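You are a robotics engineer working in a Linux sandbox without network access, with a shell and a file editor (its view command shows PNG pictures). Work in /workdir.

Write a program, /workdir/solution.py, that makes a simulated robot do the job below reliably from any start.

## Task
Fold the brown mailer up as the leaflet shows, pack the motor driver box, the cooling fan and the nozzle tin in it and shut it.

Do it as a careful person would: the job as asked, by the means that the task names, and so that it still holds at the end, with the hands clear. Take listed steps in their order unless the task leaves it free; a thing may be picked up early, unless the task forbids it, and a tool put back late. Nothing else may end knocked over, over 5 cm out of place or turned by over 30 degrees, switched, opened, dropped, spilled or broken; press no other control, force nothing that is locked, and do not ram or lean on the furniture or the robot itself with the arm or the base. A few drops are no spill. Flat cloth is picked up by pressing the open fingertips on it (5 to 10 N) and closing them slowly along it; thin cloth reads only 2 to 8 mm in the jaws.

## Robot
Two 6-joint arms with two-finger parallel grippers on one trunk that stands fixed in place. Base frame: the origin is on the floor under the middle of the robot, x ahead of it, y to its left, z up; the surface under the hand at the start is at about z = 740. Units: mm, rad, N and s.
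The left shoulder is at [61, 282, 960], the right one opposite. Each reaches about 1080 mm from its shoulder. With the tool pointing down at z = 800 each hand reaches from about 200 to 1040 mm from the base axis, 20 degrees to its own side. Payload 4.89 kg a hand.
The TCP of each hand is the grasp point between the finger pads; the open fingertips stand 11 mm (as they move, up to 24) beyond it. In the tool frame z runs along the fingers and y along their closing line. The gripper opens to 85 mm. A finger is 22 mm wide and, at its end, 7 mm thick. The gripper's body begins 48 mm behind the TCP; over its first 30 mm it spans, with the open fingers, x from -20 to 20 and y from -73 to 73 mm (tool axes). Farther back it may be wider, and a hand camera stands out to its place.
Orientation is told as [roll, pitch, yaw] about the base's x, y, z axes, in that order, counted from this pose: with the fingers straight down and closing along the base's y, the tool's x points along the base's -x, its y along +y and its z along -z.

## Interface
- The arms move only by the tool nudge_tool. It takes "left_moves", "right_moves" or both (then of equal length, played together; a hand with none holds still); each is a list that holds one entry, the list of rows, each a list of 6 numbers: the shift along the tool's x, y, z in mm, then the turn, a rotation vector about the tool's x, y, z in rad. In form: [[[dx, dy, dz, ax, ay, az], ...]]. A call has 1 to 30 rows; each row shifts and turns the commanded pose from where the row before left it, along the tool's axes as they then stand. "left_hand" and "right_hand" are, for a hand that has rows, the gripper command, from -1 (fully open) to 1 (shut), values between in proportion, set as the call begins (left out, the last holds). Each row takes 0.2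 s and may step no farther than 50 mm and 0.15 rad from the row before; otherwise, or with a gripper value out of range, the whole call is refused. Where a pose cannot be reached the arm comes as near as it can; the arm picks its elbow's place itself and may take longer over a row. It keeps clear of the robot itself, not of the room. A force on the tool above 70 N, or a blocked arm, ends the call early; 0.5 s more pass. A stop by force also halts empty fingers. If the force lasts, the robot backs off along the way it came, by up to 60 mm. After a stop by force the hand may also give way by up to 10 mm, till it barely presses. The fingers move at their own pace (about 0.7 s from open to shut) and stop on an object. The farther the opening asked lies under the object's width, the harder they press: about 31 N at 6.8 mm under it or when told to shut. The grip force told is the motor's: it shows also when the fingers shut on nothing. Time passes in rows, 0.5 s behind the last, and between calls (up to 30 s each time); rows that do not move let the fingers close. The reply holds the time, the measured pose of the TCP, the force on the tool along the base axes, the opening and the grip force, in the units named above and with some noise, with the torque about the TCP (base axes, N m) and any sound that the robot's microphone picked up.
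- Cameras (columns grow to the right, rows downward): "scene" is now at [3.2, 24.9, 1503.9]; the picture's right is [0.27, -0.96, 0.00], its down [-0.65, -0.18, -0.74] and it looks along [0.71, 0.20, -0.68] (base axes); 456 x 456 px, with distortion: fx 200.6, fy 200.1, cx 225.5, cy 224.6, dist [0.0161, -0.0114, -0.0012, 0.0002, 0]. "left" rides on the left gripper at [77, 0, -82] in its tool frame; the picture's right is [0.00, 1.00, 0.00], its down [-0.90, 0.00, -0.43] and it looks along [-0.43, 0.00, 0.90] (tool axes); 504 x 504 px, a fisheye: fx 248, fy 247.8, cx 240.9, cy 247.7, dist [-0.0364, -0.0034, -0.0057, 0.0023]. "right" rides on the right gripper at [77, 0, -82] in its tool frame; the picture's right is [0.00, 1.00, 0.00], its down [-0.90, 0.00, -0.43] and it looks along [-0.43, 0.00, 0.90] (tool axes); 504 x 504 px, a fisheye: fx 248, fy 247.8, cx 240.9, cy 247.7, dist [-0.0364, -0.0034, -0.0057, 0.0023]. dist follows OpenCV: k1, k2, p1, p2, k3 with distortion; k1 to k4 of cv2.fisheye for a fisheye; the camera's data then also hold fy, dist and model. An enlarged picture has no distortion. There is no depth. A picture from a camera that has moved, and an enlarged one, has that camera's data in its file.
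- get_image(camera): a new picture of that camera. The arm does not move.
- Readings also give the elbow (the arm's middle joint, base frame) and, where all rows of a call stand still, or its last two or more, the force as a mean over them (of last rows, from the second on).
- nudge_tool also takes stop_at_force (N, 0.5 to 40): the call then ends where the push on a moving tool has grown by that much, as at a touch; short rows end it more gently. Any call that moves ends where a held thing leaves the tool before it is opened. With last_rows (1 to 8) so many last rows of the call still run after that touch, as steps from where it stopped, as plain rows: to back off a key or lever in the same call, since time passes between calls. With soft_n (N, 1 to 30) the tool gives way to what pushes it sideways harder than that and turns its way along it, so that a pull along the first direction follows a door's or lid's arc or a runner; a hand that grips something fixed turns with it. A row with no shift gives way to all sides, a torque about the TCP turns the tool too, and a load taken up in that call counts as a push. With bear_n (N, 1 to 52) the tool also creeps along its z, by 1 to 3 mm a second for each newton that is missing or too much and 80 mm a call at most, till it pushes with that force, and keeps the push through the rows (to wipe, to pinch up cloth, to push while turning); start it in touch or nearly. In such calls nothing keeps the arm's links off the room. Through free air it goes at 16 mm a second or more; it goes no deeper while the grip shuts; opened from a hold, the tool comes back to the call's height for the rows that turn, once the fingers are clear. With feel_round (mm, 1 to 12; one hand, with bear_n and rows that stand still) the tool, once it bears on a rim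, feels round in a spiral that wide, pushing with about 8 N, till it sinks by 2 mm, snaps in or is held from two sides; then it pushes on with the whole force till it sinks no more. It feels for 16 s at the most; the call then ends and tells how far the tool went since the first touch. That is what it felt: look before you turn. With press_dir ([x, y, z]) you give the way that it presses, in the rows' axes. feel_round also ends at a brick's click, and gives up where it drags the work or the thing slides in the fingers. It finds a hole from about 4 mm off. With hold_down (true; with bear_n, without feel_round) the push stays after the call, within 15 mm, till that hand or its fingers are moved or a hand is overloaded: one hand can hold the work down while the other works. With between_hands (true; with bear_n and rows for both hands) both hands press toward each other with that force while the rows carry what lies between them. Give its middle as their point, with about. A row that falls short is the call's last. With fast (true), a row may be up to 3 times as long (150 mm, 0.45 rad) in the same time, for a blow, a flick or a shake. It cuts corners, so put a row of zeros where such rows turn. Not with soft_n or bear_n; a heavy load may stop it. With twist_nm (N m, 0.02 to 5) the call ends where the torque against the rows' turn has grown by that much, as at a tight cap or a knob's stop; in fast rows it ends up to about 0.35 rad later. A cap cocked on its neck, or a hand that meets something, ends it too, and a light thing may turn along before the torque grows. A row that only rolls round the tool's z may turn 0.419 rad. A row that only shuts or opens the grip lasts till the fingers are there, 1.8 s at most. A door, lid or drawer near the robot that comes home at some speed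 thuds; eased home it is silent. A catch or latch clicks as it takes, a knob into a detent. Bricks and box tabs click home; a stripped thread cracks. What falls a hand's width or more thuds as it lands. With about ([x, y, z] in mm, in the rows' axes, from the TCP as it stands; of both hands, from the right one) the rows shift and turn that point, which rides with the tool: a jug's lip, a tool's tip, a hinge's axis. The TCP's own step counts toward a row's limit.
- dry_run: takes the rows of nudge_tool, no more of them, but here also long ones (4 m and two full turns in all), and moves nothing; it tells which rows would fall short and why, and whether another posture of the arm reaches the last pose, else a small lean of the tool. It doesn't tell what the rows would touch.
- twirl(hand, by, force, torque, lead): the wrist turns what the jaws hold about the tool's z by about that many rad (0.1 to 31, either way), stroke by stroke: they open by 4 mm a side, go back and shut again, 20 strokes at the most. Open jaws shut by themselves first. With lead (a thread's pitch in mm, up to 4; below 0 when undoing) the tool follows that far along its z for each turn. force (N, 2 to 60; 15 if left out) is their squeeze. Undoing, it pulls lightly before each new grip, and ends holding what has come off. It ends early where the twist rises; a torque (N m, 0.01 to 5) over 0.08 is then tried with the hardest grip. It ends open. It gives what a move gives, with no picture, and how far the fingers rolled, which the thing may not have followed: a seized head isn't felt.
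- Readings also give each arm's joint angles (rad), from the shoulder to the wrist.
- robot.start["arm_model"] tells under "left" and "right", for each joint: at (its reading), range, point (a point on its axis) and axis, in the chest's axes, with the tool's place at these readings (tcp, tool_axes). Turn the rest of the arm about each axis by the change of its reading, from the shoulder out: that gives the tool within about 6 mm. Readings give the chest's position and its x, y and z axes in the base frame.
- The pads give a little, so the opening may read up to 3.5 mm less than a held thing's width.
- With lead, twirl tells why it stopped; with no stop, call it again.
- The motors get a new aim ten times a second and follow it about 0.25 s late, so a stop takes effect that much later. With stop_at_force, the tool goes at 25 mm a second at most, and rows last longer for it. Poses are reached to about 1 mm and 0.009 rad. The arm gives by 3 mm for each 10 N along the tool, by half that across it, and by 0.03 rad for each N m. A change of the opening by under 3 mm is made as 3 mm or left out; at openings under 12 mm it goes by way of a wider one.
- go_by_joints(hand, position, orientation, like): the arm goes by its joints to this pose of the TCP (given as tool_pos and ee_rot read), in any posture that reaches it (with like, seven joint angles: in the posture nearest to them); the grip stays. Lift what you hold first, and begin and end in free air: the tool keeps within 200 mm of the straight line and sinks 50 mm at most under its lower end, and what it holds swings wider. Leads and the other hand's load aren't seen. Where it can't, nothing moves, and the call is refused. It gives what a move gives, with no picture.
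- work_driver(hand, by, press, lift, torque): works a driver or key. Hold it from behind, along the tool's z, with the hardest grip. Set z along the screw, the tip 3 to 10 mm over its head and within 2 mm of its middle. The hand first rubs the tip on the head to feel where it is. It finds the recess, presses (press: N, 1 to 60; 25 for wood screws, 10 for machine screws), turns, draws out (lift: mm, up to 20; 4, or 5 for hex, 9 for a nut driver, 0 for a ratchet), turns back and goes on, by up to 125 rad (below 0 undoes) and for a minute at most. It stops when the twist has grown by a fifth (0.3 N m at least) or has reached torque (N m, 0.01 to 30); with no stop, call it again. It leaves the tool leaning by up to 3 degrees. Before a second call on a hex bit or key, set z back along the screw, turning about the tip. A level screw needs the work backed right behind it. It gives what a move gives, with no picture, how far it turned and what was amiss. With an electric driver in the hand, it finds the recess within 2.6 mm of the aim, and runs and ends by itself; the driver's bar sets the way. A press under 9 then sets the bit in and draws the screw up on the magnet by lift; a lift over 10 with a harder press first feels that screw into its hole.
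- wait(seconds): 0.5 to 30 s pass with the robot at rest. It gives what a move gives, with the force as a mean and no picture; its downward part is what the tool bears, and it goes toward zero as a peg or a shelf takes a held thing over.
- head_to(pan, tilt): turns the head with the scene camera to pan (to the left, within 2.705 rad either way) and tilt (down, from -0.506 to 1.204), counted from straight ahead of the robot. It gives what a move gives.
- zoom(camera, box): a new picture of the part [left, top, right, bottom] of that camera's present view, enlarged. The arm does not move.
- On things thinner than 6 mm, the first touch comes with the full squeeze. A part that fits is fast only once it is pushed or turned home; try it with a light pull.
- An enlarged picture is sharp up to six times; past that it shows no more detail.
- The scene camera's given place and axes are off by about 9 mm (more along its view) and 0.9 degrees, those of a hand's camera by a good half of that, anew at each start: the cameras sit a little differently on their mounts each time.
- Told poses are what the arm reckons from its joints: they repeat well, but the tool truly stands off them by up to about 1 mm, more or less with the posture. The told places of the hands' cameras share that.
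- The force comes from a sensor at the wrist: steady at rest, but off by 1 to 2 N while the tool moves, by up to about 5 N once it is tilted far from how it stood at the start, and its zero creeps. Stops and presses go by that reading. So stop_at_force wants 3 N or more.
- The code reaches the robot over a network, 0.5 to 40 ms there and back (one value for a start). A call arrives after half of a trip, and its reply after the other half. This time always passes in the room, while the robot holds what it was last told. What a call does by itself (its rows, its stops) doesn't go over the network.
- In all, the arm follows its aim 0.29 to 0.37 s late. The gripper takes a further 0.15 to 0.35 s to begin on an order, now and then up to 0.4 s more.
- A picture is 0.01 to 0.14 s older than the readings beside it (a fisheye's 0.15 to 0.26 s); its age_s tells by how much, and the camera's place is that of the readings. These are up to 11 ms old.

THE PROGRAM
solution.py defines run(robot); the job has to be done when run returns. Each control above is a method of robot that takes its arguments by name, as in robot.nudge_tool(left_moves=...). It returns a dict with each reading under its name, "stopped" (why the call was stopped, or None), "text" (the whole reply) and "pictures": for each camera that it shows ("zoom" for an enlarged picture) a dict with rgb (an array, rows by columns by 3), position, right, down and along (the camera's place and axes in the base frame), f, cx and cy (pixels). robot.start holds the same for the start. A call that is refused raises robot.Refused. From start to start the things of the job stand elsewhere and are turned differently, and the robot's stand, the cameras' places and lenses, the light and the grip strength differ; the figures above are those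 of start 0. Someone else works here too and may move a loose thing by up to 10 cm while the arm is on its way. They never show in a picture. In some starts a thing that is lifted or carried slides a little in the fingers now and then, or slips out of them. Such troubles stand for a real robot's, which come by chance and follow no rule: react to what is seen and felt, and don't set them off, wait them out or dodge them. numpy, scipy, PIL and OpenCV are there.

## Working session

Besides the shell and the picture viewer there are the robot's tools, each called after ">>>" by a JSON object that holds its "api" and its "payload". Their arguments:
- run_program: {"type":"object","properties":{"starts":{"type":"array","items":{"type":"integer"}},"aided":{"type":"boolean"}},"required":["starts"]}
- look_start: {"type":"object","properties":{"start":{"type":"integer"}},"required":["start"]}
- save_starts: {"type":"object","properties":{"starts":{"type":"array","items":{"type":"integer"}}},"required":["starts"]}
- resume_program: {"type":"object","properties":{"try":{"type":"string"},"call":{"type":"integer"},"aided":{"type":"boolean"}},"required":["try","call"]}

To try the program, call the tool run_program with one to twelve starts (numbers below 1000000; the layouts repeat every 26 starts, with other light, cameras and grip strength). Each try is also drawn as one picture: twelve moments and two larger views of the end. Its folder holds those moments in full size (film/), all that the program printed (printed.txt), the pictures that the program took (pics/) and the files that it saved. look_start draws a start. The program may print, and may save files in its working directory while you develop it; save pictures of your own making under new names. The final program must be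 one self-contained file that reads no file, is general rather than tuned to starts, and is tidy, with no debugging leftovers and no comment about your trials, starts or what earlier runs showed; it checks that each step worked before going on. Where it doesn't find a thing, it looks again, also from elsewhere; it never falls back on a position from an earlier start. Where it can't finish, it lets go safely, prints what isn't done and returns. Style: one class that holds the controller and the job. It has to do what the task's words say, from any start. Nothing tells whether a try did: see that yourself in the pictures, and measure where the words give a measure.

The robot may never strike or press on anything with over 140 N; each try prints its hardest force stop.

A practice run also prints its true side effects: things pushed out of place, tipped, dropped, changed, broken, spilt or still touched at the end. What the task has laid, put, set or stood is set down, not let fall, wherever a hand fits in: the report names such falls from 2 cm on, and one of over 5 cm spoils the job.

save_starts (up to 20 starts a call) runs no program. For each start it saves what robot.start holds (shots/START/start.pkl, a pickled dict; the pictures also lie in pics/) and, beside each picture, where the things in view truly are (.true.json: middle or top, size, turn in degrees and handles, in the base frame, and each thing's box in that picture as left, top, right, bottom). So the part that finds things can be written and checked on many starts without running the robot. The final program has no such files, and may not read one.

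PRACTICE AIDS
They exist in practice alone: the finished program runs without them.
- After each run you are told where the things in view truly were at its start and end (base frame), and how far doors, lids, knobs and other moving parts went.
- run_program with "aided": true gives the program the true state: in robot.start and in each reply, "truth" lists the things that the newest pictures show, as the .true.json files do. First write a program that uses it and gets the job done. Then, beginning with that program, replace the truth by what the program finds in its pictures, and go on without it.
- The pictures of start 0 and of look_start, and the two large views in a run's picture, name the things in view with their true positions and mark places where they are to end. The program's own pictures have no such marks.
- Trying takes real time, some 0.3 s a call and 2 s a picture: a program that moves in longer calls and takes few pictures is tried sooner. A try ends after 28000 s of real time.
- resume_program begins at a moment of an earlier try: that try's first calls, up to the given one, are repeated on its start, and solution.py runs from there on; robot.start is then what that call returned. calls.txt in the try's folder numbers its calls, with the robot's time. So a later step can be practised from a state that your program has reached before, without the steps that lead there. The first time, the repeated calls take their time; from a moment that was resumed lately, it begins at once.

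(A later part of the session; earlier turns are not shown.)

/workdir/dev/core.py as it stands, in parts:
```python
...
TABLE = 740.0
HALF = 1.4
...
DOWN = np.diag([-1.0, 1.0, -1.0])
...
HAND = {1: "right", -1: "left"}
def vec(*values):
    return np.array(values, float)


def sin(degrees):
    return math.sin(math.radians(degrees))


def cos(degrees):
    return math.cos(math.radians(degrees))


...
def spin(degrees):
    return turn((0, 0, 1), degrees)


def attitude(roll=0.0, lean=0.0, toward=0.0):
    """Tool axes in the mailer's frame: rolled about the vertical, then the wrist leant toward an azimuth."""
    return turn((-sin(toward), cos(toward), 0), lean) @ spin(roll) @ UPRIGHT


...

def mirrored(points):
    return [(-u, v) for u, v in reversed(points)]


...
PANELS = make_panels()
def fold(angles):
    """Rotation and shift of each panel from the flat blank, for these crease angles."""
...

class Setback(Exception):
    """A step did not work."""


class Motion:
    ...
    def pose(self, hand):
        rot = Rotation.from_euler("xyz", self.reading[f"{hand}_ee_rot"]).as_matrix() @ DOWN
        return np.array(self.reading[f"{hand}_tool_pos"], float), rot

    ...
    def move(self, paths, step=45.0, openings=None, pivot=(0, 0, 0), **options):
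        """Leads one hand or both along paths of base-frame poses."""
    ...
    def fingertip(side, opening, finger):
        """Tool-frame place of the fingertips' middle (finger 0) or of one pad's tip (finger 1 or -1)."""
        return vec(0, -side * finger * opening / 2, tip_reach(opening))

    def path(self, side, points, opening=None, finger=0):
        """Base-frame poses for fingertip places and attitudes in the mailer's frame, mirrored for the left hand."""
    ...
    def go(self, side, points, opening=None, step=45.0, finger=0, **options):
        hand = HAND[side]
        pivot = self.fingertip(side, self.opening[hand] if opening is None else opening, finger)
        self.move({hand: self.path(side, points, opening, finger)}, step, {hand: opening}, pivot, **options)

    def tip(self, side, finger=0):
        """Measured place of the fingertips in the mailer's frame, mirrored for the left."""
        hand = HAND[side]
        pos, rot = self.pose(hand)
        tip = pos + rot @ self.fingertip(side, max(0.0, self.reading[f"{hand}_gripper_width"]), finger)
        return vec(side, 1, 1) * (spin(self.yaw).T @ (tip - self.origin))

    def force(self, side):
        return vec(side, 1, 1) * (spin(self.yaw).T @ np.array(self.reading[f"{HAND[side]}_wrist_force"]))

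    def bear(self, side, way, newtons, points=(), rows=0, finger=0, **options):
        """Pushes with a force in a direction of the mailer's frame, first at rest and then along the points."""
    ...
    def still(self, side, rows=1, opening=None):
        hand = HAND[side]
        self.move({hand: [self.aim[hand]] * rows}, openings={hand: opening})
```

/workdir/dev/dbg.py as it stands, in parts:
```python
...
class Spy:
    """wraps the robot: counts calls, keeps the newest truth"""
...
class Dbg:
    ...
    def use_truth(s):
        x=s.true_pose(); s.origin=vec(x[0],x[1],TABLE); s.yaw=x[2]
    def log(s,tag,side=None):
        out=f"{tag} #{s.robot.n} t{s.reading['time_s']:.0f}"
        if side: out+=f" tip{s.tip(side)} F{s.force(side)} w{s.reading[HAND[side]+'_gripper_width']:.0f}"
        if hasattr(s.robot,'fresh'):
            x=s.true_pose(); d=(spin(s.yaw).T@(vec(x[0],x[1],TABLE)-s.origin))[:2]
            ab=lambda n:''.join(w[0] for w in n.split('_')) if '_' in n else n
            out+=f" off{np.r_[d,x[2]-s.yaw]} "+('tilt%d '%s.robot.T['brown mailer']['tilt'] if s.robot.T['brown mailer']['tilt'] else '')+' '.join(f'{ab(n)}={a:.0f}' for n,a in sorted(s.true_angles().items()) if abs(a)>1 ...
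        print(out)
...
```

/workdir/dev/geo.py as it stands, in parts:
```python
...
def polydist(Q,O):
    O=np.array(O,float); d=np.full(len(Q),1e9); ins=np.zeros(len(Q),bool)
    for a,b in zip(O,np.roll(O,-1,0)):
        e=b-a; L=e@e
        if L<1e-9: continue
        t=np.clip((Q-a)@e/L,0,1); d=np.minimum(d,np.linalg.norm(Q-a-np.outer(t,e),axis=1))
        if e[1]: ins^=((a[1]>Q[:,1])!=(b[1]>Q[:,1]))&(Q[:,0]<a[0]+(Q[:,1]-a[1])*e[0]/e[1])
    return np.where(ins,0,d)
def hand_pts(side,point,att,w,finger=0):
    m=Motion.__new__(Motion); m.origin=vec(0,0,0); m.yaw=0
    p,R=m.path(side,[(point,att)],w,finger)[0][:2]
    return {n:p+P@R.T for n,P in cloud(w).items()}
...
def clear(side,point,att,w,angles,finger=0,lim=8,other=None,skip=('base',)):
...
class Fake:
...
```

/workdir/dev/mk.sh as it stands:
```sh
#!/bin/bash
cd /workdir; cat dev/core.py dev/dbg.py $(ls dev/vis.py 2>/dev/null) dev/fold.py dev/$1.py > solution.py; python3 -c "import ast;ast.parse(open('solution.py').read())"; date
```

```bash
cd /workdir && for r in 008 009 010 011 012; do echo == $r; cut -c1-210 runs/${r}_start5/printed.txt | tail -22; done; cat dev/e4.py
```

```text
== 008
0.5 t=9.6 r [ 749.9 -213.1  765.5] [ 0.2 -0.1  2.8] F [-0.3  0.2  0.8] w 0.0 23.4
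0 t=10.5 r [ 749.5 -213.1  764.8] [ 0.2 -0.1  2.8] F [-0.4  0.6  0.5] w 0.0 23.0
-0.5 t=11.4 r [ 749.5 -213.1  764.8] [ 0.2 -0.1  2.8] F [-0.3  0.9  0.7] w 0.0 23.0
-1 t=12.3 r [ 749.9 -212.8  763.8] [ 0.2 -0.1  2.8] F [0. 1. 1.] w 0.0 22.8
 t=13.2 r [ 749.5 -213.   765.1] [ 0.2 -0.1  2.8] F [-0.2  1.2  0.7] w 0.0 22.9
238 t=14.1 r [ 749.3 -205.8  765.7] [ 0.2 -0.1  2.8] F [ 0.  -0.1  0.4] w 0.0 23.0
237 t=15.1 r [ 749.2 -205.7  765.7] [ 0.2 -0.1  2.8] F [-0.5 -0.2  0.5] w 0.0 23.0
236 t=16.9 r [ 749.5 -204.3  765.8] [ 0.3 -0.1  2.8] F [-0.4 -0.4  3.3] w 0.0 22.9
235 t=17.8 r [ 749.4 -204.1  765.8] [ 0.2 -0.1  2.8] F [-0.4 -2.1  3.6] w 0.0 23.3
234 t=18.7 r [ 750.  -202.9  766.3] [ 0.1 -0.1  2.8] F [-0.1 -2.7  4.7] w 0.0 22.6
(234, 2) t=19.6 r [ 749.7 -202.1  766.6] [ 0.2 -0.1  2.8] F [-0.2 -1.4  2.9] w 0.0 22.9
    [739.0, 32.0, 741.0] -87.0 0 {}
(234, 5) t=20.6 r [ 749.2 -201.7  768.8] [ 0.2 -0.1  2.8] F [-0.2 -0.1 -0.3] w 0.0 23.0
    [739.0, 32.0, 741.0] -87.0 0 {}
(233.5, 10) t=21.7 r [ 749.6 -201.9  774. ] [ 0.2 -0.1  2.8] F [-0.2 -0.4 -0.4] w 0.0 22.7
    [739.0, 32.0, 741.0] -87.0 0 {}
(232, 20) t=23.2 r [ 749.1 -199.6  783.8] [ 0.2 -0.1  2.8] F [ 0.3  0.1 -0.4] w 0.0 23.2
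    [739.0, 32.0, 741.0] -87.0 0 {}
(229, 30) t=24.7 r [ 749.  -196.5  794. ] [ 0.2 -0.1  2.8] F [0.  0.4 0.1] w 0.0 22.7
    [739.0, 32.0, 741.0] -87.0 0 {}
(225, 40) t=26.2 r [ 749.1 -192.6  803.8] [ 0.2 -0.1  2.8] F [-0.1  0.6 -0.2] w 0.0 22.7
    [739.0, 32.0, 741.0] -87.0 0 {}
== 009
-1 t=8.0 r [ 749.6 -212.9  763.8] [-0.2 -0.1  2.8] F [-0.3  0.7  1.2] w 0.0 23.6
-2 t=8.9 r [ 749.5 -212.9  763.7] [-0.2 -0.1  2.8] F [0.4 0.6 2. ] w 0.0 22.9
-3 t=9.8 r [ 749.6 -212.9  763.7] [-0.3  0.   2.8] F [-2.8  0.2  5.4] w 0.0 23.4
-4 t=10.7 r [ 749.6 -212.9  763.7] [-0.2 -0.1  2.8] F [-0.5  0.5  7. ] w 0.0 23.0
 t=11.6 r [ 749.9 -212.8  763.7] [-0.2  0.   2.8] F [-1.5  0.4  3.1] w 0.0 23.0
238 t=12.6 r [ 750.1 -206.1  763.7] [-0.3  0.   2.8] F [ 0.1 -0.2  3. ] w 0.0 23.4
236 t=13.5 r [ 749.5 -204.9  763.8] [-0.4 -0.1  2.8] F [ 0.3 -2.5  2.6] w 0.0 23.0
235 t=14.4 r [ 749.5 -204.6  763.8] [-0.4 -0.1  2.7] F [ 1.9 -5.4  2.6] w 0.0 23.0
234 t=15.3 r [ 749.5 -204.5  763.8] [-0.3 -0.1  2.7] F [ 1.5 -5.4  2.3] w 0.0 22.6
233 t=16.2 r [ 749.5 -204.   763.7] [-0.4 -0.1  2.7] F [ 1.1 -8.   2.8] w 0.0 22.9
(233, 2) t=17.3 r [ 749.5 -203.2  766.1] [-0.3  0.   2.7] F [-0.8 -6.2  0.5] w 0.0 23.0
    [740.0, 33.0, 741.0] -88.0 0 {'riw': 1, 'rwt': 1}
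(233, 5) t=18.2 r [ 749.4 -202.9  769.5] [-0.3 -0.1  2.7] F [ 1.1 -4.6 -0.2] w 0.0 23.2
    [740.0, 33.0, 741.0] -88.0 0 {'riw': 2, 'rwt': 2}
(232.5, 10) t=19.3 r [ 749.1 -202.5  774.1] [-0.2 -0.1  2.7] F [-0.4 -4.9  0.1] w 0.0 23.0
    [740.0, 33.0, 741.0] -88.0 0 {'riw': 3, 'row': 1, 'rwt': 3}
(231, 20) t=20.9 r [ 749.  -200.6  784.2] [-0.2 -0.1  2.7] F [ 1.7 -5.2  0.4] w 0.0 23.2
    [740.0, 33.0, 741.0] -88.0 0 {'riw': 7, 'row': 2, 'rwt': 7}
(229, 30) t=22.4 r [ 749.1 -197.8  794.7] [-0.2  0.   2.8] F [-0.9 -3.5 -0.2] w 0.0 22.8
    [740.0, 33.0, 741.0] -88.0 0 {'riw': 9, 'row': 4, 'rwt': 9}
(225, 40) t=23.9 r [ 748.7 -193.9  803.8] [-0.2  0.   2.8] F [-0.5 -4.1 -0.1] w 0.0 23.3
    [740.0, 33.0, 741.0] -88.0 0 {'riw': 12, 'row': 4, 'rwt': 13}
== 010
 t=6.7 r [606.1 -39.5 762. ] [0.  0.  2.6] F [-2.3  0.5  1.1] w 0.0 23.2
0.7 t=8.8 r [615.9 -38.8 795.7] [ 0.  -0.1  2.6] F [-0.1  0.6 -0.1] w 0.0 23.1
0.7 t=10.9 r [640.8 -38.  819.9] [ 0.  -0.1  2.6] F [-0.4  1.2  0.2] w 0.0 22.8
0.7 t=11.8 r [601.9 -40.  818.8] [ 0.  -0.2  2.6] F [-0.4  1.   0.3] w 0.0 22.9
0.7
(75, 0.7) t=23.1 r [661.1 -36.8 808. ] [ 0.  -0.1  2.6] F [-0.8  0.4 -0.8] w 0.0 22.8
[-0.58, 0.35, -0.6]
  back 0.7 0.7 [-0.16, 1.2, -0.36]
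(90, 0.7) t=35.6 r [673.1 -36.2 807.9] [ 0.  -0.1  2.6] F [-0.7  1.1  0.1] w 0.0 22.6
[-0.74, 1.1, 0.02]
  back 0.6 0.6 [0.38, 0.29, 0.27]
(105, 0.6) t=48.9 r [685.  -35.5 808. ] [ 0.  -0.1  2.6] F [-0.7  1.4 -0.1] w 0.0 22.8
[-0.35, 0.99, 0.02]
  back 0.6 0.6 [-0.22, 1.09, -0.4]
(120, 0.6) t=62.6 r [698.6 -34.9 807.8] [ 0.  -0.1  2.6] F [-0.1  0.7  0.1] w 0.0 22.7
[-0.2, 0.56, 0.09]
  back 0.6 0.6 [-0.1, 0.58, 0.14]
(135, 0.6) t=76.9 r [712.5 -34.2 803.4] [ 0.  -0.1  2.6] F [-1.1 -0.1 -0.2] w 0.0 23.2
[-1.11, 0.27, -0.04]
  back 0.6 0.6 [0.3, 0.82, 0.51]
0.6
== 011
left_ft_
 t=8.3 r [607.6 -39.8 761.6] [0.  0.2 2.7] F [-3.1 -0.4  0.2] w 0.0 19.4
0.6 t=10.4 r [616.7 -38.6 796. ] [0.1 0.1 2.7] F [-0.8  0.5  0.1] w 0.0 23.2
0.6 t=12.3 r [641.6 -37.8 820.9] [0.1 0.1 2.7] F [-0.3  1.  -0.5] w 0.0 23.3
0.6 t=13.3 r [603.9 -39.4 818.3] [ 0.1 -0.1  2.7] F [-0.2  0.5  0.8] w 0.0 22.5
0.6
(75, 0.6) t=24.5 r [663.  -36.6 808.1] [0.1 0.1 2.7] F [-0.2  1.  -0.4] w 0.0 22.9
[-0.28, 1.03, -0.55]
  back 0.6 0.6 [0.34, 1.05, 0.48]
(90, 0.6) t=37.0 r [674.7 -36.6 808. ] [0.1 0.1 2.7] F [-0.4  0.5 -0.1] w 0.0 22.7
[-0.72, 0.52, 0.15]
  back 0.6 0.6 [0.44, 0.31, 0.65]
(105, 0.6) t=50.3 r [686.7 -35.7 808.3] [0.1 0.1 2.7] F [-1.1  1.1 -0.2] w 0.0 23.0
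[-1.06, 0.97, -0.21]
  back 0.6 0.6 [0.2, 0.45, -0.01]
(120, 0.6) t=64.0 r [700.4 -35.6 808.2] [0.1 0.1 2.7] F [-1.   0.5 -0.1] w 0.0 23.0
[-1.24, 0.54, -0.14]
  back 0.6 0.6 [0.2, 0.29, 0.24]
(135, 0.6) t=78.3 r [714.6 -34.3 803.2] [0.1 0.1 2.7] F [-0.9  0.5 -0.6] w 0.0 23.3
[-0.9, 0.49, -0.46]
  back 0.6 0.6 [0.61, 0.96, -0.22]
0.5
== 012
 t=8.4 r [611.8 -34.  762.3] [ 0.3  0.3 92.5] F [-4.8 -1.   1. ] w 0.0 23.3
 t=9.3 r [611.9 -34.  762.3] [ 0.3  0.3 92.5] F [-4.7 -1.1  0.5] w 0.0 23.2
5.0 t=11.4 r [612.6 -34.3 768.3] [ 0.3  0.3 92.6] F [-3.5  0.2 -1.2] w 0.0 22.6
-0.0 t=14.5 r [631.6 -32.8 797.1] [ 0.   0.2 92.5] F [-0.6  0.3 -0.2] w 0.0 22.7
def run(robot):
    b=Bot(robot); f=Fr(b,-87.4)
    RL=rx(-35)@R0
    RR=rz(2.6)@rx(15)@R0
    RR=rz(92.6)@R0
    L=lambda u,v,z:(f.p(u,v,z)-RL[:,2]*23.7,RL)
    Rr=lambda u,v,z:(f.p(u,v,z)-RR[:,2]*23.7,RR)
    U=40
    b.go(left=[L(-20,30,200),L(-20,30,20)],right=[Rr(U,-145,200),Rr(U,-145,-2)],lg=1,rg=1)
    b.press("left",30)
    fw=lambda: (b.T['front wall']['now'] if 'front wall' in b.fresh else None)
    pd=list(map(float,RR.T@f.R@V(0,1,0)))
    b.mv('right',Rr(U,-132,-2),Rr(U,-132,-2),Rr(U,-132,-2),Rr(U,-132,-2),Rr(U,-132,-2),bear_n=10,press_dir=pd); b.show('right'); 
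    b.mv('right',Rr(U,-132,-2)); b.show('right')
    def arc(a,r=68.5): return Rr(U,-56.5-6.5-r*math.cos(a*D),r*math.sin(a*D)-2)
    b.mv('right',*[arc(a) for a in range(0,7,1)],bear_n=10,press_dir=pd); b.show('right',fw())
    for a0 in (8,16,24,32,40,48):
        b.mv('right',*[arc(a) for a in range(a0,a0+7,2)],bear_n=10 if a0<30 else 5,press_dir=list(map(float,RR.T@f.R@V(0,math.cos(a0*D),-math.sin(a0*D))))); b.show('right',fw())
        if fw()<5: return
    b.cmd['right']=(b.pose('right')[0],RR)
    b.snap(f.p(0,-40,20))
    b.mv('right',Rr(U,-140,55)); b.show('right',fw())
    b.upd(robot.wait(seconds=5)); print(fw())
    b.mv('right',Rr(U,-145,20))
    for A,z in ((75,45),(90,45),(105,45),(120,45),(135,40)):
        v=-56.5-6.5-1.5-(z-1.4)/math.tan(A*D)
        if A<90: v=-56.5-6.5-1.5-(z-1.4)/math.tan(A*D)
        b.mv('right',Rr(U,-100,20),Rr(U,v,z),step=8); b.upd(robot.wait(seconds=0.5)); b.show('right',(A,fw())); print(b.last.get('right_mean force'))
        b.mv('right',Rr(U,-100,z),Rr(U,-140,z),step=10);a=fw()
        b.upd(robot.wait(seconds=5)); print('  back',a,fw(),b.last.get('right_mean force')); 
        b.mv('right',Rr(U,-140,20))
    b.upd(robot.wait(seconds=30)); print(fw())
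    b.snap(f.p(0,-40,20))
```

```bash
cd /workdir && cut -c1-170 runs/013_start5/printed.txt | head -14; ls -l --time-style=full-iso runs/01[3-8]_start5/solution.py runs/01[3-8]_start5/printed.txt | cut -c30-
```

```text
 t=8.4 r [613.6 -14.6 762.3] [ 0.4  0.1 92.6] F [-7.5 -1.7  1. ] w 0.0 22.8
 t=9.3 r [613.6 -14.6 762.3] [ 0.4  0.1 92.6] F [-7.4 -1.9  0.6] w 0.0 22.2
4.7 t=11.4 r [614.5 -14.9 768. ] [ 0.6  0.1 92.7] F [-9.5 -1.7 -0.9] w 0.0 23.1
12.6 t=12.9 r [616.2 -14.8 777.6] [ 0.6  0.2 92.6] F [-9.1 -3.3 -0.9] w 0.0 23.1
20.6 t=14.4 r [619.6 -14.9 786.6] [ 0.7  0.3 92.6] F [-11.   -3.2   0.4] w 0.0 22.8
29.3 t=15.9 r [623.6 -14.4 796.2] [ 0.6  0.3 92.6] F [-9.  -3.1  0.1] w 0.0 23.1
36.1 t=17.4 r [629.  -13.2 805.3] [ 0.3  0.  92.6] F [-5.9 -0.2  0.7] w 0.0 22.9
12.6 t=18.9 r [638.1 -13.  811.6] [-0.1  0.  92.6] F [-0.9  1.1  0.4] w 0.0 22.6
12.6 t=20.5 r [647.7 -12.2 815.4] [-0.1  0.  92.6] F [-0.6  0.3  0. ] w 0.0 22.9
12.6 t=22.5 r [602.1 -14.6 818. ] [-0.1  0.  92.6] F [-0.7  0.4  0.1] w 0.0 22.4
12.6
(75, 12.6) t=32.9 r [666.  -11.9 808.1] [-0.1  0.  92.6] F [-0.6  0.5 -0.3] w 0.0 22.7
[-0.69, 0.48, -0.14]
  back 12.6 12.6 [-0.74, 0.61, -0.26]
5 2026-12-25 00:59:29.713448655 +0000 runs/013_start5/printed.txt
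4 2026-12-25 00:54:33.766859558 +0000 runs/013_start5/solution.py
3 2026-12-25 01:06:01.601431056 +0000 runs/014_start5/printed.txt
7 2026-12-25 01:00:52.979366017 +0000 runs/014_start5/solution.py
0 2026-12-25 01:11:35.653416054 +0000 runs/015_start5/printed.txt
0 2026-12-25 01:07:26.275402497 +0000 runs/015_start5/solution.py
0 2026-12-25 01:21:57.134903409 +0000 runs/016_start5/printed.txt
6 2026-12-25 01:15:35.376891685 +0000 runs/016_start5/solution.py
7 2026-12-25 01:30:35.985364843 +0000 runs/017_start5/printed.txt
1 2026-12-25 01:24:21.162377384 +0000 runs/017_start5/solution.py
2 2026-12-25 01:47:34.725319092 +0000 runs/018_start5/printed.txt
3 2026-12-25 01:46:07.381469851 +0000 runs/018_start5/solution.py
```

```bash
cd /workdir && python3 - <<'EOF'
s=open('dev/core.py').read()
a=s.index('    def tip(self'); b=s.index('    def force(self')
s=s[:a]+'''    def tip(self, side, finger=0, aimed=False):
        """Measured or commanded place of the fingertips in the mailer's frame, mirrored for the left."""
        hand = HAND[side]
        pos, rot = self.aim[hand] if aimed else self.pose(hand)
        tip = pos + rot @ self.fingertip(side, self.opening[hand], finger)
        return vec(side, 1, 1) * (spin(self.yaw).T @ (tip - self.origin))

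    def settle(self, side):
        """In free air the measured place tells where the commanded one is."""
        hand = HAND[side]
        self.aim[hand] = (self.pose(hand)[0], self.aim[hand][1])

'''+s[b:]
open('dev/core.py','w').write(s)
s=open('dev/dbg.py').read()
s=s.replace("def log(s,tag,side=None):","def log(s,tag,side=None,finger=0):").replace("s.tip(side)}","s.tip(side,finger)}")
open('dev/dbg.py','w').write(s)
EOF
cat > dev/fold.py <<'EOF'


class Folding(Motion):
    def hold(self, side, point, att, opening, newtons=30):
        u, v = point
        self.go(side, [((u, v, 70), att), ((u, v, 14), att, 30), ((u, v, 3), att, 6)], opening)
        self.bear(side, vec(0, 0, -1), newtons, rows=5, hold_down=True)
EOF
cat > dev/e8.py <<'EOF'
class Job(Folding,Dbg):
    def touch(s,edge,lean,N=8,w=56):
        att=attitude(0,lean,0); u,v=edge; z0=6.5*sin(lean)
        s.go(1,[((u+7,v,50),att),((u+7,v,8),att,25)],w,finger=1); s.settle(1)
        s.go(1,[((u+7,v,z0-2),att,5),((u,v,z0-2),att,4)],finger=1)
        s.bear(1,vec(-1,0,0),N,rows=3); s.log('edge',1,1)
        return att
    def arc(s,r,a0,a1,att,N=8,da=5):
        p=s.tip(1,1,True); pts=[]
        for a in np.linspace(a0,a1,int((a1-a0)/da)+1)[1:]:
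            pts.append((p+vec(r*(cos(a)-cos(a0)),0,r*(sin(a)-sin(a0))),att))
        m=(a0+a1)/2
        s.bear(1,vec(-cos(m),0,-sin(m)),N,pts,finger=1); s.log('arc%d'%a1,1,1)
    def off(s,att):
        p=s.tip(1,1,True); s.go(1,[(p+(25,0,5),att),(p+(25,0,40),att)],finger=1); s.settle(1); s.log('rest')
def run(robot):
    j=Job(Spy(robot)); j.use_truth()
    try:
        j.go(1,[((180,150,150),attitude())],56)
        print('wing'); att=j.touch((137,191),5); j.arc(60,0,50,att); j.off(att)
        print('back ear, roll under'); att=j.touch((137.3,92),3); j.arc(52,0,20,att)
        p=j.tip(1,1,True); j.go(1,[(p,attitude(0,55,0))],finger=1); j.log('leant',1,1)
        j.go(1,[(p+(-15,0,0),attitude(0,55,0))],finger=1,step=5); j.log('in',1,1); j.off(attitude(0,55,0))
        j.go(1,[((170,-90,110),att)],finger=1)
        print('front ear'); att=j.touch((137.3,-88),12,6); j.arc(52,0,60,att,6); j.off(att)
        j.go(1,[((240,-60,110),att)],finger=1)
        print('chain'); att=j.touch((230.5,0),5); j.arc(105,0,30,att,6,3); j.arc(95,35,55,att,6,3); j.off(att)
    except Setback as e:
        print('SETBACK',str(e)[:200]); j.log('end')
EOF
dev/mk.sh e8
```

```text
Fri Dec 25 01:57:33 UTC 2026
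```

>>> {"api": "resume_program", "payload": {"try": "018_start5", "call": 7, "aided": true}}

```text
start 5: the program ran to its end; ended at 33 s after 12 calls; force stops 1, the hardest at 70 N; side effects: mailer is still touched; picture: runs/019_start5/film.png
truly, at the start (base frame, mm): brown mailer middle [739.0, 32.0, 741.0], turned -87.0 degrees; motor driver box middle [756.0, 411.0, 748.0], turned 102.0 degrees; brown mailer inside top [743.0, 32.0, 743.0], turned -87.0 degrees; cooling fan middle [908.0, -200.0, 748.0], turned -96.0 degrees; nozzle tin middle [820.0, -271.0, 748.0], turned 49.0 degrees; brown mailer left inner wall middle [730.0, 230.0, 741.0], turned to 0.0 degrees (shut 90.0, open 0.0); brown mailer left wall top middle [732.0, 193.0, 741.0], turned to 0.0 degrees (shut 90.0, open 0.0); brown mailer left outer wall middle [733.0, 155.0, 741.0], turned to -0.0 degrees (shut 90.0, open 0.0); brown mailer right inner wall middle [748.0, -166.0, 741.0], turned to 0.0 degrees (shut 90.0, open 0.0); brown mailer left front ear middle [644.0, 138.0, 741.0], turned to -0.0 degrees (shut 90.0, open 0.0); brown mailer right wall top middle [746.0, -129.0, 741.0], turned to 0.0 degrees (shut 90.0, open 0.0); brown mailer right front ear middle [654.0, -82.0, 741.0], turned to -0.0 degrees (shut 90.0, open 0.0); brown mailer left back ear middle [824.0, 146.0, 741.0], turned to 0.0 degrees (shut 90.0, open 0.0); brown mailer right outer wall middle [744.0, -91.0, 741.0], turned to -0.0 degrees (shut 90.0, open 0.0); brown mailer front wall middle [648.0, 28.0, 741.0], turned to -0.0 degrees (shut 90.0, open 0.0); brown mailer left lid wing middle [914.0, 143.0, 741.0], turned to 0.0 degrees (shut 90.0, open 0.0)
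truly, at the end (base frame, mm): brown mailer middle [713.0, 18.0, 741.0], turned -83.0 degrees; motor driver box middle [756.0, 411.0, 748.0], turned 102.0 degrees; brown mailer inside top [717.0, 19.0, 743.0], turned -83.0 degrees; cooling fan middle [908.0, -200.0, 748.0], turned -96.0 degrees; nozzle tin middle [820.0, -271.0, 748.0], turned 49.0 degrees; brown mailer right back ear middle [814.0, -81.0, 743.0], turned to 3.3 degrees (shut 90.0, open 0.0); brown mailer front wall middle [623.0, 8.0, 742.0], turned to 0.5 degrees (shut 90.0, open 0.0); brown mailer right outer wall middle [727.0, -104.0, 742.0], turned to 0.3 degrees (shut 90.0, open 0.0); brown mailer right wall top middle [731.0, -142.0, 742.0], turned to -0.1 degrees (shut 90.0, open 0.0); brown mailer right lid wing middle [903.0, -62.0, 750.0], turned to 20.1 degrees (shut 90.0, open 0.0); brown mailer right inner wall middle [735.0, -179.0, 742.0], turned to -0.1 degrees (shut 90.0, open 0.0); brown mailer right front ear middle [636.0, -101.0, 742.0], turned to 0.2 degrees (shut 90.0, open 0.0); brown mailer left front ear middle [611.0, 117.0, 742.0], turned to 0.3 degrees (shut 90.0, open 0.0); brown mailer back wall middle [803.0, 29.0, 742.0], turned to 0.0 degrees (shut 90.0, open 0.0); brown mailer left outer wall middle [699.0, 140.0, 742.0], turned to 0.2 degrees (shut 90.0, open 0.0); brown mailer left wall top middle [695.0, 178.0, 742.0], turned to -0.0 degrees (shut 90.0, open 0.0)
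truly, parts that move: brown mailer left inner wall turns from 90 (shut) to 0 (open) degrees: 0 at the start, 0 to 0 on the way, 0 at the end; brown mailer left wall top turns from 90 (shut) to 0 (open) degrees: 0 at the start, 0 to 0 on the way, -0 at the end; brown mailer left outer wall turns from 90 (shut) to 0 (open) degrees: -0 at the start, -0 to 0.2 on the way, 0.2 at the end; brown mailer right inner wall turns from 90 (shut) to 0 (open) degrees: 0 at the start, -0.1 to 0 on the way, -0.1 at the end; brown mailer left front ear turns from 90 (shut) to 0 (open) degrees: -0 at the start, -0 to 0.3 on the way, 0.3 at the end; brown mailer right wall top turns from 90 (shut) to 0 (open) degrees: 0 at the start, -0.1 to 0 on the way, -0.1 at the end; brown mailer right front ear turns from 90 (shut) to 0 (open) degrees: -0 at the start, -0 to 0.2 on the way, 0.2 at the end; brown mailer left back ear turns from 90 (shut) to 0 (open) degrees: 0 at the start, 0 to 0 on the way, 0 at the end
wing
edge #4 t19 tip[136.  192.1   0.3] F[4.5 2.  1. ] w57 off[0.1 0.2 0.1] 
arc50 #5 t22 tip[111.8 192.6  45.2] F[4.6 2.4 2.4] w57 off[-0.9  0.7  0.7] rw=49
rest #6 t23 off[-0.9  0.7  0.7] rw=20
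back ear, roll under
edge #9 t28 tip[135.2  92.8   0. ] F[3.6 0.1 2.3] w57 off[-0.7  0.9  0.6] rw=20
arc20 #10 t29 tip[131.6  93.   15.7] F[6.8 0.4 0.9] w58 off[-0.8  0.9  0.8] rbe=18 rw=20
leant #11 t32 tip[131.3  93.6  16.3] F[5.6 1.5 1.2] w57 off[-0.8  1.1  0.9] rbe=16 rw=20
SETBACK stopped in row 4 (left hand): the force on the tool passed its limit at 70 N (the readings are from after the stop); the commanded pose is now the measured one
end #12 t33 off[-6.2  0.1  3.2] rbe=3 rw=20
```

```bash
cd /workdir
python3 - <<'EOF'
s=open('dev/core.py').read()
a=s.index('def mirrored(')
s=s[:a]+'''def standoff(att, normal):
    """How far the middle of the shut fingertips is from a plane that they touch."""
    x, y, z = att.T @ -normal
    pad = 6 * abs(x) + 5 * math.hypot(x, z) - 5 * z + 6.5 * abs(y)
    return max(pad, 7.5 * abs(x) + 13 * abs(y) - 7 * z)


'''+s[a:]
a=s.index('class Setback')
s=s[:a]+'''def on_panel(name, angles, u, v, z=HALF):
    """Where a point of the flat blank lies at these crease angles, and how its panel is turned."""
    rot, shift = fold(angles)[name]
    return rot @ vec(u, v, z) + shift, rot


def against(name, angles, u, v, att, gap=0.0):
    """Place and attitude of shut fingertips that touch the outside of a panel."""
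    point, rot = on_panel(name, angles, u, v, 0)
    return point - rot[:, 2] * (standoff(att, -rot[:, 2]) + gap), att


'''+s[a:]
open('dev/core.py','w').write(s)
EOF
cat > /tmp/t1.py <<'EOF'
exec(open('/workdir/dev/geo.py').read())
hold=(-1,(0,-35,3),attitude(0,15,-90),85)
for b,l in ((50,-3),(70,-3),(90,-3),(110,-10),(130,-30),(152,-55)):
    A=dict(back=b,lid=l,right_wing=20,right_back_ear=0 if b<122 else -(b-122)*1.3)
    print('back',b)
    best=[]
    for lean in (25,35,45,55,62):
      for tw in (15,30,45,60):
        for roll in (-90,-60,-30,0):
            att=attitude(roll,lean,tw); p,_=against('back',A,62,56.5+50,att)
            H=hand_pts(1,p,att,0); F=fold(A); d=min(P[:,2].min() for P in H.values())
            for n in ('back','lid','right_wing','right_back_ear','tuck'):
                R,t=F[n]
                for k,P in H.items():
                    if n=='back' and k in('pad','backing'): continue
                    Q=(P-t)@R; dz=np.abs(Q[:,2]-HALF)-HALF; m=dz<d
                    if m.any(): d=min(d,np.hypot(polydist(Q[m,:2],PANELS[n][3]),np.maximum(dz[m],0)).min())
            best.append((round(d),roll,lean,tw))
    print(sorted(best)[::-1][:14])
EOF
time python3 /tmp/t1.py
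```

```text
back 50
[(3, -30, 62, 60), (2, -30, 62, 45), (0, 0, 62, 60), (0, 0, 62, 45), (0, 0, 62, 30), (0, 0, 62, 15), (0, 0, 55, 60), (0, 0, 55, 45), (0, 0, 55, 30), (0, 0, 55, 15), (0, 0, 45, 60), (0, 0, 45, 45), (0, 0, 45, 30), (0, 0, 45, 15)]
back 70
[(6, 0, 62, 60), (5, 0, 55, 60), (5, -60, 62, 45), (4, -30, 62, 45), (4, -60, 62, 60), (3, 0, 62, 45), (3, -30, 55, 30), (3, -90, 62, 60), (3, -90, 62, 45), (2, 0, 62, 30), (1, -30, 45, 45), (1, -60, 62, 30), (0, 0, 62, 15), (0, 0, 55, 45)]
back 90
[(7, 0, 62, 60), (7, 0, 62, 45), (7, 0, 62, 30), (7, 0, 55, 60), (7, 0, 55, 45), (7, -30, 62, 60), (7, -30, 62, 45), (7, -30, 55, 60), (7, -30, 55, 45), (6, 0, 45, 60), (6, 0, 45, 45), (6, -60, 62, 30), (5, 0, 55, 30), (5, -30, 62, 30)]
back 110
[(9, -90, 62, 60), (9, -90, 62, 45), (8, 0, 62, 60), (8, 0, 55, 60), (8, 0, 45, 60), (8, 0, 45, 45), (8, -30, 62, 45), (8, -90, 55, 60), (7, 0, 62, 45), (7, 0, 55, 45), (7, 0, 45, 30), (7, 0, 35, 60), (7, 0, 35, 45), (7, -30, 62, 60)]
back 130
[(10, -90, 62, 60), (9, -90, 62, 45), (9, -90, 55, 60), (9, -90, 55, 45), (8, 0, 62, 60), (8, 0, 55, 60), (8, 0, 45, 60), (8, 0, 45, 45), (8, 0, 35, 60), (8, 0, 35, 45), (8, 0, 35, 30), (8, -30, 62, 60), (8, -60, 62, 60), (8, -60, 55, 60)]
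back 152
[(11, -90, 62, 60), (11, -90, 55, 60), (11, -90, 45, 60), (10, -90, 45, 45), (9, 0, 45, 60), (9, 0, 35, 60), (9, -60, 62, 60), (9, -60, 55, 60), (9, -60, 45, 60), (9, -60, 35, 60), (9, -90, 55, 45), (9, -90, 35, 60), (8, 0, 35, 45), (8, 0, 25, 30)]
real	0m3.603s
user	0m3.506s
sys	0m0.136s
```

```bash
cd /workdir && cat > /tmp/t1.py <<'EOF'
exec(open('/workdir/dev/geo.py').read())
hold=(-1,(0,-35,3),attitude(0,15,-90),85)
for b,l,lean,tw,r in ((52,-3,72,35,55),(60,-8,72,35,55),(60,-8,70,30,55),(75,-8,68,32,55),(90,-8,60,32,52),(110,-10,50,35,52),(130,-30,40,40,52),(152,-55,30,45,52)):
    A=dict(back=b,lid=l,right_wing=20,right_back_ear=0 if b<122 else -(b-122)*1.3)
    for roll in (tw,tw-20):
        att=attitude(roll,lean,tw); p,_=against('back',A,64,56.5+r,att)
        print(b,roll,lean,tw,p,clear(1,p,att,0,A,lim=15,other=hold))
EOF
python3 /tmp/t1.py
```

```text
52 35 72 35 [ 64.  101.4  36.1] back:pad2,backing0 lid:pad8,backing2,follower12,knuckle12 rbe:pad6,backing7,follower12,link9 rw:pad10,backing4,follower1,knuckle0,link10,body11 TABLE:knuckle2 other:pad122
52 15 72 35 [ 64.  100.4  36.9] back:pad0,backing1 lid:pad4,backing1,follower13,knuckle12 rbe:pad5,backing9,follower12,link8 rw:pad6,backing4,follower2,knuckle1,link6,body11 TABLE:knuckle3 other:pad122
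60 35 72 35 [64.  95.  42.7] back:pad1,backing0 lid:pad8,backing2,follower14,knuckle13 rbe:pad6,backing8,follower13,link10 rw:pad9,backing3,follower3,knuckle0,link10,body13 TABLE:knuckle9 other:pad115
60 15 72 35 [64.  94.4 43. ] back:pad0,backing2 lid:pad4,backing2,follower14,knuckle13 rbe:pad6,backing10,follower13,link9 rw:pad6,backing5,follower4,knuckle7,link7 TABLE:knuckle10 other:pad116
60 30 70 30 [64.  95.6 42.3] back:pad1,backing0 lid:pad7,backing2,follower14,knuckle13 rbe:pad5,backing7,follower10,link7 rw:pad9,backing3,follower0,knuckle0,link8,body7 TABLE:knuckle12 other:pad115
60 10 70 30 [64.  94.9 42.8] back:pad0,backing2 lid:pad3,backing2,follower14,knuckle13 rbe:pad5,backing9,follower10,link6 rw:pad5,backing4,follower2,knuckle2,link4,body10 TABLE:knuckle13 other:pad115
75 32 68 32 [64.  82.1 51.5] back:pad0,backing1 lid:pad6,backing2 rbe:pad6,backing9,follower15,link11 rw:pad8,backing4,follower7,knuckle9,link11 other:pad103
75 12 68 32 [64.  81.2 51.7] back:pad0,backing4 lid:pad3,backing3 rbe:pad6,backing9,follower13,link8 rw:pad5,backing7,follower11,knuckle13,link9 other:pad102
90 32 60 32 [64.  67.2 53.4] back:pad0,backing3 lid:pad6,backing4 rbe:pad8,backing12,link13 rw:pad8,backing7,follower12,knuckle14,link13 other:pad87
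90 12 60 32 [64.  66.2 53.4] back:pad0,backing4 lid:pad5,backing5 rbe:pad6,backing7,follower14,link9 rw:pad7,backing10,link12 other:pad88
110 35 50 35 [64.  46.6 53.1] back:pad0,backing5 lid:pad6,backing5 rbe:pad7,backing9 rw:pad8,backing11 other:pad67
110 15 50 35 [64.  47.  53.3] back:pad0,backing4 lid:pad5,backing9 rbe:pad8,backing6 rw:pad10,backing14 other:pad68
130 40 40 40 [64.  27.8 45.2] back:pad0,backing6 lid:pad5,backing6 rbe:pad7,backing7 rw:pad9,backing13 other:pad47
130 20 40 40 [64.  28.4 45.7] back:pad0,backing4 lid:pad6,backing10 rbe:pad9,backing6 rw:pad11 other:pad48
152 45 30 45 [64.  12.8 29.9] back:pad0,backing5 lid:pad6,backing6,follower11,knuckle13 tuck:knuckle15 rbe:pad7,backing7,follower15 rw:pad10,backing14,follower13 other:backing32
152 25 30 45 [64.  12.8 30.1] back:pad0,backing5 lid:pad6,backing9,link14 rbe:pad9,backing6,follower11,knuckle12 rw:pad11,backing15,link14 other:backing32
```

```bash
cd /workdir && cat > dev/fold.py <<'EOF'


class Folding(Motion):
    def hold(self, side, point, att, opening, newtons=30):
        u, v = point
        self.go(side, [((u, v, 90), att), ((u, v, 14), att, 30), ((u, v, 3), att, 6)], opening)
        self.bear(side, vec(0, 0, -1), newtons, rows=5, hold_down=True)

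    def let_go(self, side, height=110):
        hand = HAND[side]
        pos, rot = self.aim[hand]
        self.move({hand: [(vec(pos[0], pos[1], pos[2] + height), rot)]})
        self.settle(side)

    def peel(self, side, edge, azimuth, length, angle, opening, finger=1, newtons=7):
        """Bends a flat flap up by pushing one fingertip against its edge, so that it stays a little raised."""
        edge, out, up = vec(*edge, 0), vec(cos(azimuth), sin(azimuth), 0), vec(0, 0, 1)
        att = attitude(azimuth if finger > 0 else azimuth + 180, 6, azimuth)
        self.go(side, [(edge + 7 * out + 50 * up, att), (edge + 7 * out + 8 * up, att, 25)], opening, finger=finger)
        self.settle(side)
        self.go(side, [(edge + 7 * out - 1.3 * up, att, 5), (edge - 1.3 * up, att, 4)], finger=finger)
        self.bear(side, -out, newtons, rows=3)
        self.log('edge', side, finger)
        start = self.tip(side, finger, aimed=True)
        arc = [(start + length * ((cos(a) - 1) * out + sin(a) * up), att) for a in np.linspace(0, angle, int(angle / 5) + 1)[1:]]
        self.bear(side, -out * cos(angle / 2) - up * sin(angle / 2), newtons, arc, finger=finger)
        self.log('peeled', side, finger)
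        wedge = attitude(azimuth if finger > 0 else azimuth + 180, 60, azimuth)
        clear = self.tip(side, finger, aimed=True) + 15 * out + 8 * up
        self.go(side, [(clear, att), (edge + 14 * out + 45 * up, att), (edge + 14 * out + 16 * up, wedge)], finger=finger)
        self.settle(side)
        self.log('rest', side, finger)
        return wedge

    def raise_back(self, side):
        self.hold(-side, (0, -35), attitude(0, 15, -90), 85, 38)
        self.go(side, [((180, 150, 150), attitude())], 40)
        wedge = self.peel(side, (137, 191), 0, 60, 52, 40, newtons=6)
        self.go(side, [((145, 191, 11), wedge), ((112, 191, 12), wedge)], finger=1, step=15)

        def carry(back, lid):
            point, rot = on_panel("right_wing", {"back": back, "lid": lid, "right_wing": 28}, 109, 191)
            return point, rot @ attitude(0, 90, 0)
        self.go(side, [carry(7, 0)], step=10)
        self.still(side, 1, 0)
        self.log('pinched', side)
        self.go(side, [carry(back, -0.18 * (back - 7)) for back in range(14, 120, 7)])
        self.log('carried', side)
        self.go(side, [carry(back, lid) for back, lid in ((105, -17), (90, -13), (75, -9), (64, -6))])
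        self.still(side, 1, 30)
        point, att = carry(64, -6)
        self.go(side, [(point - 50 * att[:, 2], att)])
        self.log('let go', side)

        def behind(back, lean, toward, u=64, gap=0.0):
            return against("back", {"back": back}, u, 109.5, attitude(toward - 20, lean, toward), gap)
        point, att = behind(60, 70, 30, 165, 6)
        self.go(side, [(point + (20, 0, 40), att), (point, att), behind(60, 70, 30, 100, 4), behind(62, 70, 32)], 0, step=30)
        self.log('behind', side)
        sweep = [behind(75, 68, 32), behind(90, 60, 32), behind(110, 50, 35), behind(130, 40, 40), behind(142, 33, 45)]
        self.go(side, sweep, step=10)
        self.log('142', side)
        self.bear(side, vec(0, sin(-150), cos(150)), 35, rows=10)
        self.log('pressed', side)
        self.snap()
        self.go(side, sweep[:0:-1] + [behind(90, 60, 32, 64, 12), behind(90, 60, 32, 160, 20)], step=20)
        self.settle(side)
        self.log('released', side)

    def raise_front(self, side):
        self.let_go(-side)
        self.hold(-side, (45, 32), attitude(0, 25, 0), 0)
        self.go(side, [((190, 0, 130), attitude(20, 30, 0)), ((60, -135, 130), attitude(90, 6, -90))], 40)
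        wedge = self.peel(side, (30, -125.5), -90, 69, 55, 40, finger=-1)

        def under(front, lean):
            return on_panel("front", {"front": front}, 30, -111.5, 0)[0], attitude(90, lean, -90)
        self.go(side, [((30, -132, 12), wedge), ((30, -110, 13), wedge)], finger=-1, step=15)
        sweep = [under(a, min(60, 60 - (a - 80) * 0.4)) for a in range(30, 141, 10)]
        self.go(side, sweep, finger=-1)
        self.log('140', side, -1)
        self.bear(side, vec(0, sin(150), cos(150)), 35, rows=10)
        self.log('pressed', side, -1)
        self.snap()
        self.go(side, sweep[:5:-1] + [((30, -95, 60), wedge)], finger=-1)
        self.settle(side)
        self.log('released', side, -1)

    def fold_ears(self, side):
        att = attitude(0, 50, 0)
        for end, name in ((-1, "front"), (1, "back")):
            def push(ear, gap=0.0):
                angles = {name: 90, f"right_{name}_ear": ear}
                return against(f"right_{name}_ear", angles, 123, end * 70, att, gap)
            start = push(-20, 12)[0]
            self.go(side, [((165, start[1], 70), att), ((165, start[1], 30), att), (start, att)], 0)
            sweep = [push(ear) for ear in range(-15, 136, 15)]
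            self.go(side, sweep)
            self.log(name + ' ear', side)
            self.go(side, [push(120, 3), push(90, 5), push(70, 8), ((160, end * 20, 45), att)])
            self.log('  rest')

    def roll_side(self, side):
        self.go(side, [((240, 0, 70), attitude(0, 6, 0))], 40)
        wedge = self.peel(side, (230.5, 0), 0, 69.5, 70, 40)
        self.go(side, [((238, 0, 11), wedge), ((207, 0, 12), wedge)], finger=1, step=15)
        curl = [(207, 35, 60), (196, 60, 60), (178, 80, 60), (155, 98, 60), (130, 110, 60), (105, 114, 55), (80, 112, 50), (60, 104, 45),
                (45, 90, 40), (36, 72, 35), (36, 55, 30)]
        curl = [((u, 0, z), attitude(0, lean, 0)) for u, z, lean in curl]
        self.go(side, curl[:5], finger=1, step=12)
        self.log('curl', side, 1)
        self.go(side, curl[5:], finger=1, step=12)
        self.log('curled', side, 1)
        self.snap()
        self.go(side, curl[-2:4:-1] + [((160, 0, 115), wedge), ((185, 0, 45), wedge)], finger=1, step=25)
        self.log('  rest')
        roll = [(165, 35, 60), (128, 40, 60), (112, 52, 60), (100, 57, 60), (91, 58, 55), (90.5, 56, 30), (90.5, 50, 10), (90.5, 40, 0)]
        self.go(side, [((u, 0, z), attitude(0, lean, 0)) for u, z, lean in roll], 56, finger=1, step=12)
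        self.log('rolled', side, 1)
        self.snap()
        for opening in (32, 0):
            self.go(side, [((min(85, 90.5 - opening / 2), 0, 38), attitude())], step=7)
            self.still(side, 1, opening)
            self.log('shut', side)
EOF
cat > dev/e9.py <<'EOF'
class Job(Folding,Dbg): pass
def run(robot):
    j=Job(Spy(robot)); j.use_truth()
    try:
        j.move({'left':j.path(-1,[((0,0,100),attitude())]),'right':[(vec(600,-350,1000),DOWN)]})
        j.raise_back(1)
        j.raise_front(1)
    except Setback as e:
        print('SETBACK',str(e)[:200]); j.log('end'); j.snap()
EOF
cat > /tmp/t2.py <<'EOF'
import sys
exec(open('/workdir/dev/geo.py').read()); exec(open('/workdir/dev/fold.py').read())
class J(Folding):
    def log(s,tag,*a): s.tags.append(f'{tag}#{s.robot.n}')
    def snap(s): pass
j=J(Fake()); j.tags=[]; j.origin=vec(float(sys.argv[1]),float(sys.argv[2]),TABLE); j.yaw=float(sys.argv[3])
j.move({'left':j.path(-1,[((0,0,100),attitude())]),'right':[(vec(600,-350,1000),DOWN)]})
j.raise_back(1); j.raise_front(1); j.go(1,[((150,-110,90),attitude(0,50,0))]); j.fold_ears(1); j.roll_side(1)
print(' '.join(j.tags), j.reading['time_s'])
EOF
python3 /tmp/t2.py 705 0 -90; python3 /tmp/t2.py 739 32 -87 | cut -c1-150
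```

```text
  !! call 13 right bad0 jump0.16 low7 sinw2 0.38 q [ -6.  69.   0.  92. 261.  22.   2.]
  !! call 14 right bad0 jump0.22 low22 sinw2 0.38 q [ -5.  59.   0.  88. 199.  24.  -6.]
  !! call 17 right bad0 jump0.34 low95 sinw2 0.36 q [  1.  85.   0.  11.  41.  37. -41.]
  !! call 24 right bad0 jump0.31 low176 sinw2 0.75 q [ 24.  23.   0. 102. 131.  92. -66.]
edge#7 peeled#8 rest#9 pinched#12 carried#13 let go#16 behind#17 142#18 pressed#19 released#20 edge#27 peeled#28 rest#29 140#31 pressed#32 released#33 front ear#36   rest#37 back ear#39   rest#40 edge#44 peeled#45 rest#46 curl#48 curled#49   rest#50 rolled#51 shut#53 shut#55 108.5
  !! call 4 right bad0 jump0.30 low314 sinw2 1.00 q [10. 64.  0. 25. 89. 90.  7.]
  !! call 5 right bad3 jump0.20 low124 sinw2 0.99 q [11. 88.  0.  2. 86. 84.  8.]
  !! call 6 right bad4 jump0.01 low105 sinw2 0.99 q [12. 89.  0.  2. 86. 84.  9.]
  !! call 7 right bad3 jump0.00 low105 sinw2 0.99 q [12. 89.  0.  2. 86. 84.  9.]
  !! call 8 right bad10 jump0.01 low99 sinw2 0.99 q [13. 89.  0.  2. 79. 84. 10.]
  !! call 9 right bad2 jump0.17 low116 sinw2 0.51 q [ -3.  77.   0.  32.  99.  31. -11.]
  !! call 13 right bad0 jump0.15 low7 sinw2 0.38 q [ -3.  72.   0.  81. 253.  22.   2.]
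  !! call 14 right bad0 jump0.22 low22 sinw2 0.38 q [ -2.  63.   0.  76. 192.  24.  -6.]
  !! call 17 right bad9 jump0.41 low-102 sinw2 0.36 q [  3. 105.   0.   2.  20.  35. -36.]
  !! call 18 right bad4 jump0.31 low-73 sinw2 0.59 q [ 11.  63.   0.  43.  85.  64. -22.]
  !! call 20 right bad7 jump0.23 low28 sinw2 0.66 q [ -2.  94.   0.   2.  33.  45. -34.]
  !! call 24 right bad0 jump0.51 low176 sinw2 0.75 q [ 24.  28.   0.  94. 128.  92. -69.]
  !! call 30 right bad0 jump0.02 low79 sinw2 0.88 q [ 35.  56.   0. 107. 220. 117. -73.]
edge#7 peeled#8 rest#9 pinched#12 carried#13 let go#16 behind#17 142#18 pressed#19 released#20 edge#27 peeled#28 rest#29 140#31 pressed#32 released#33
```

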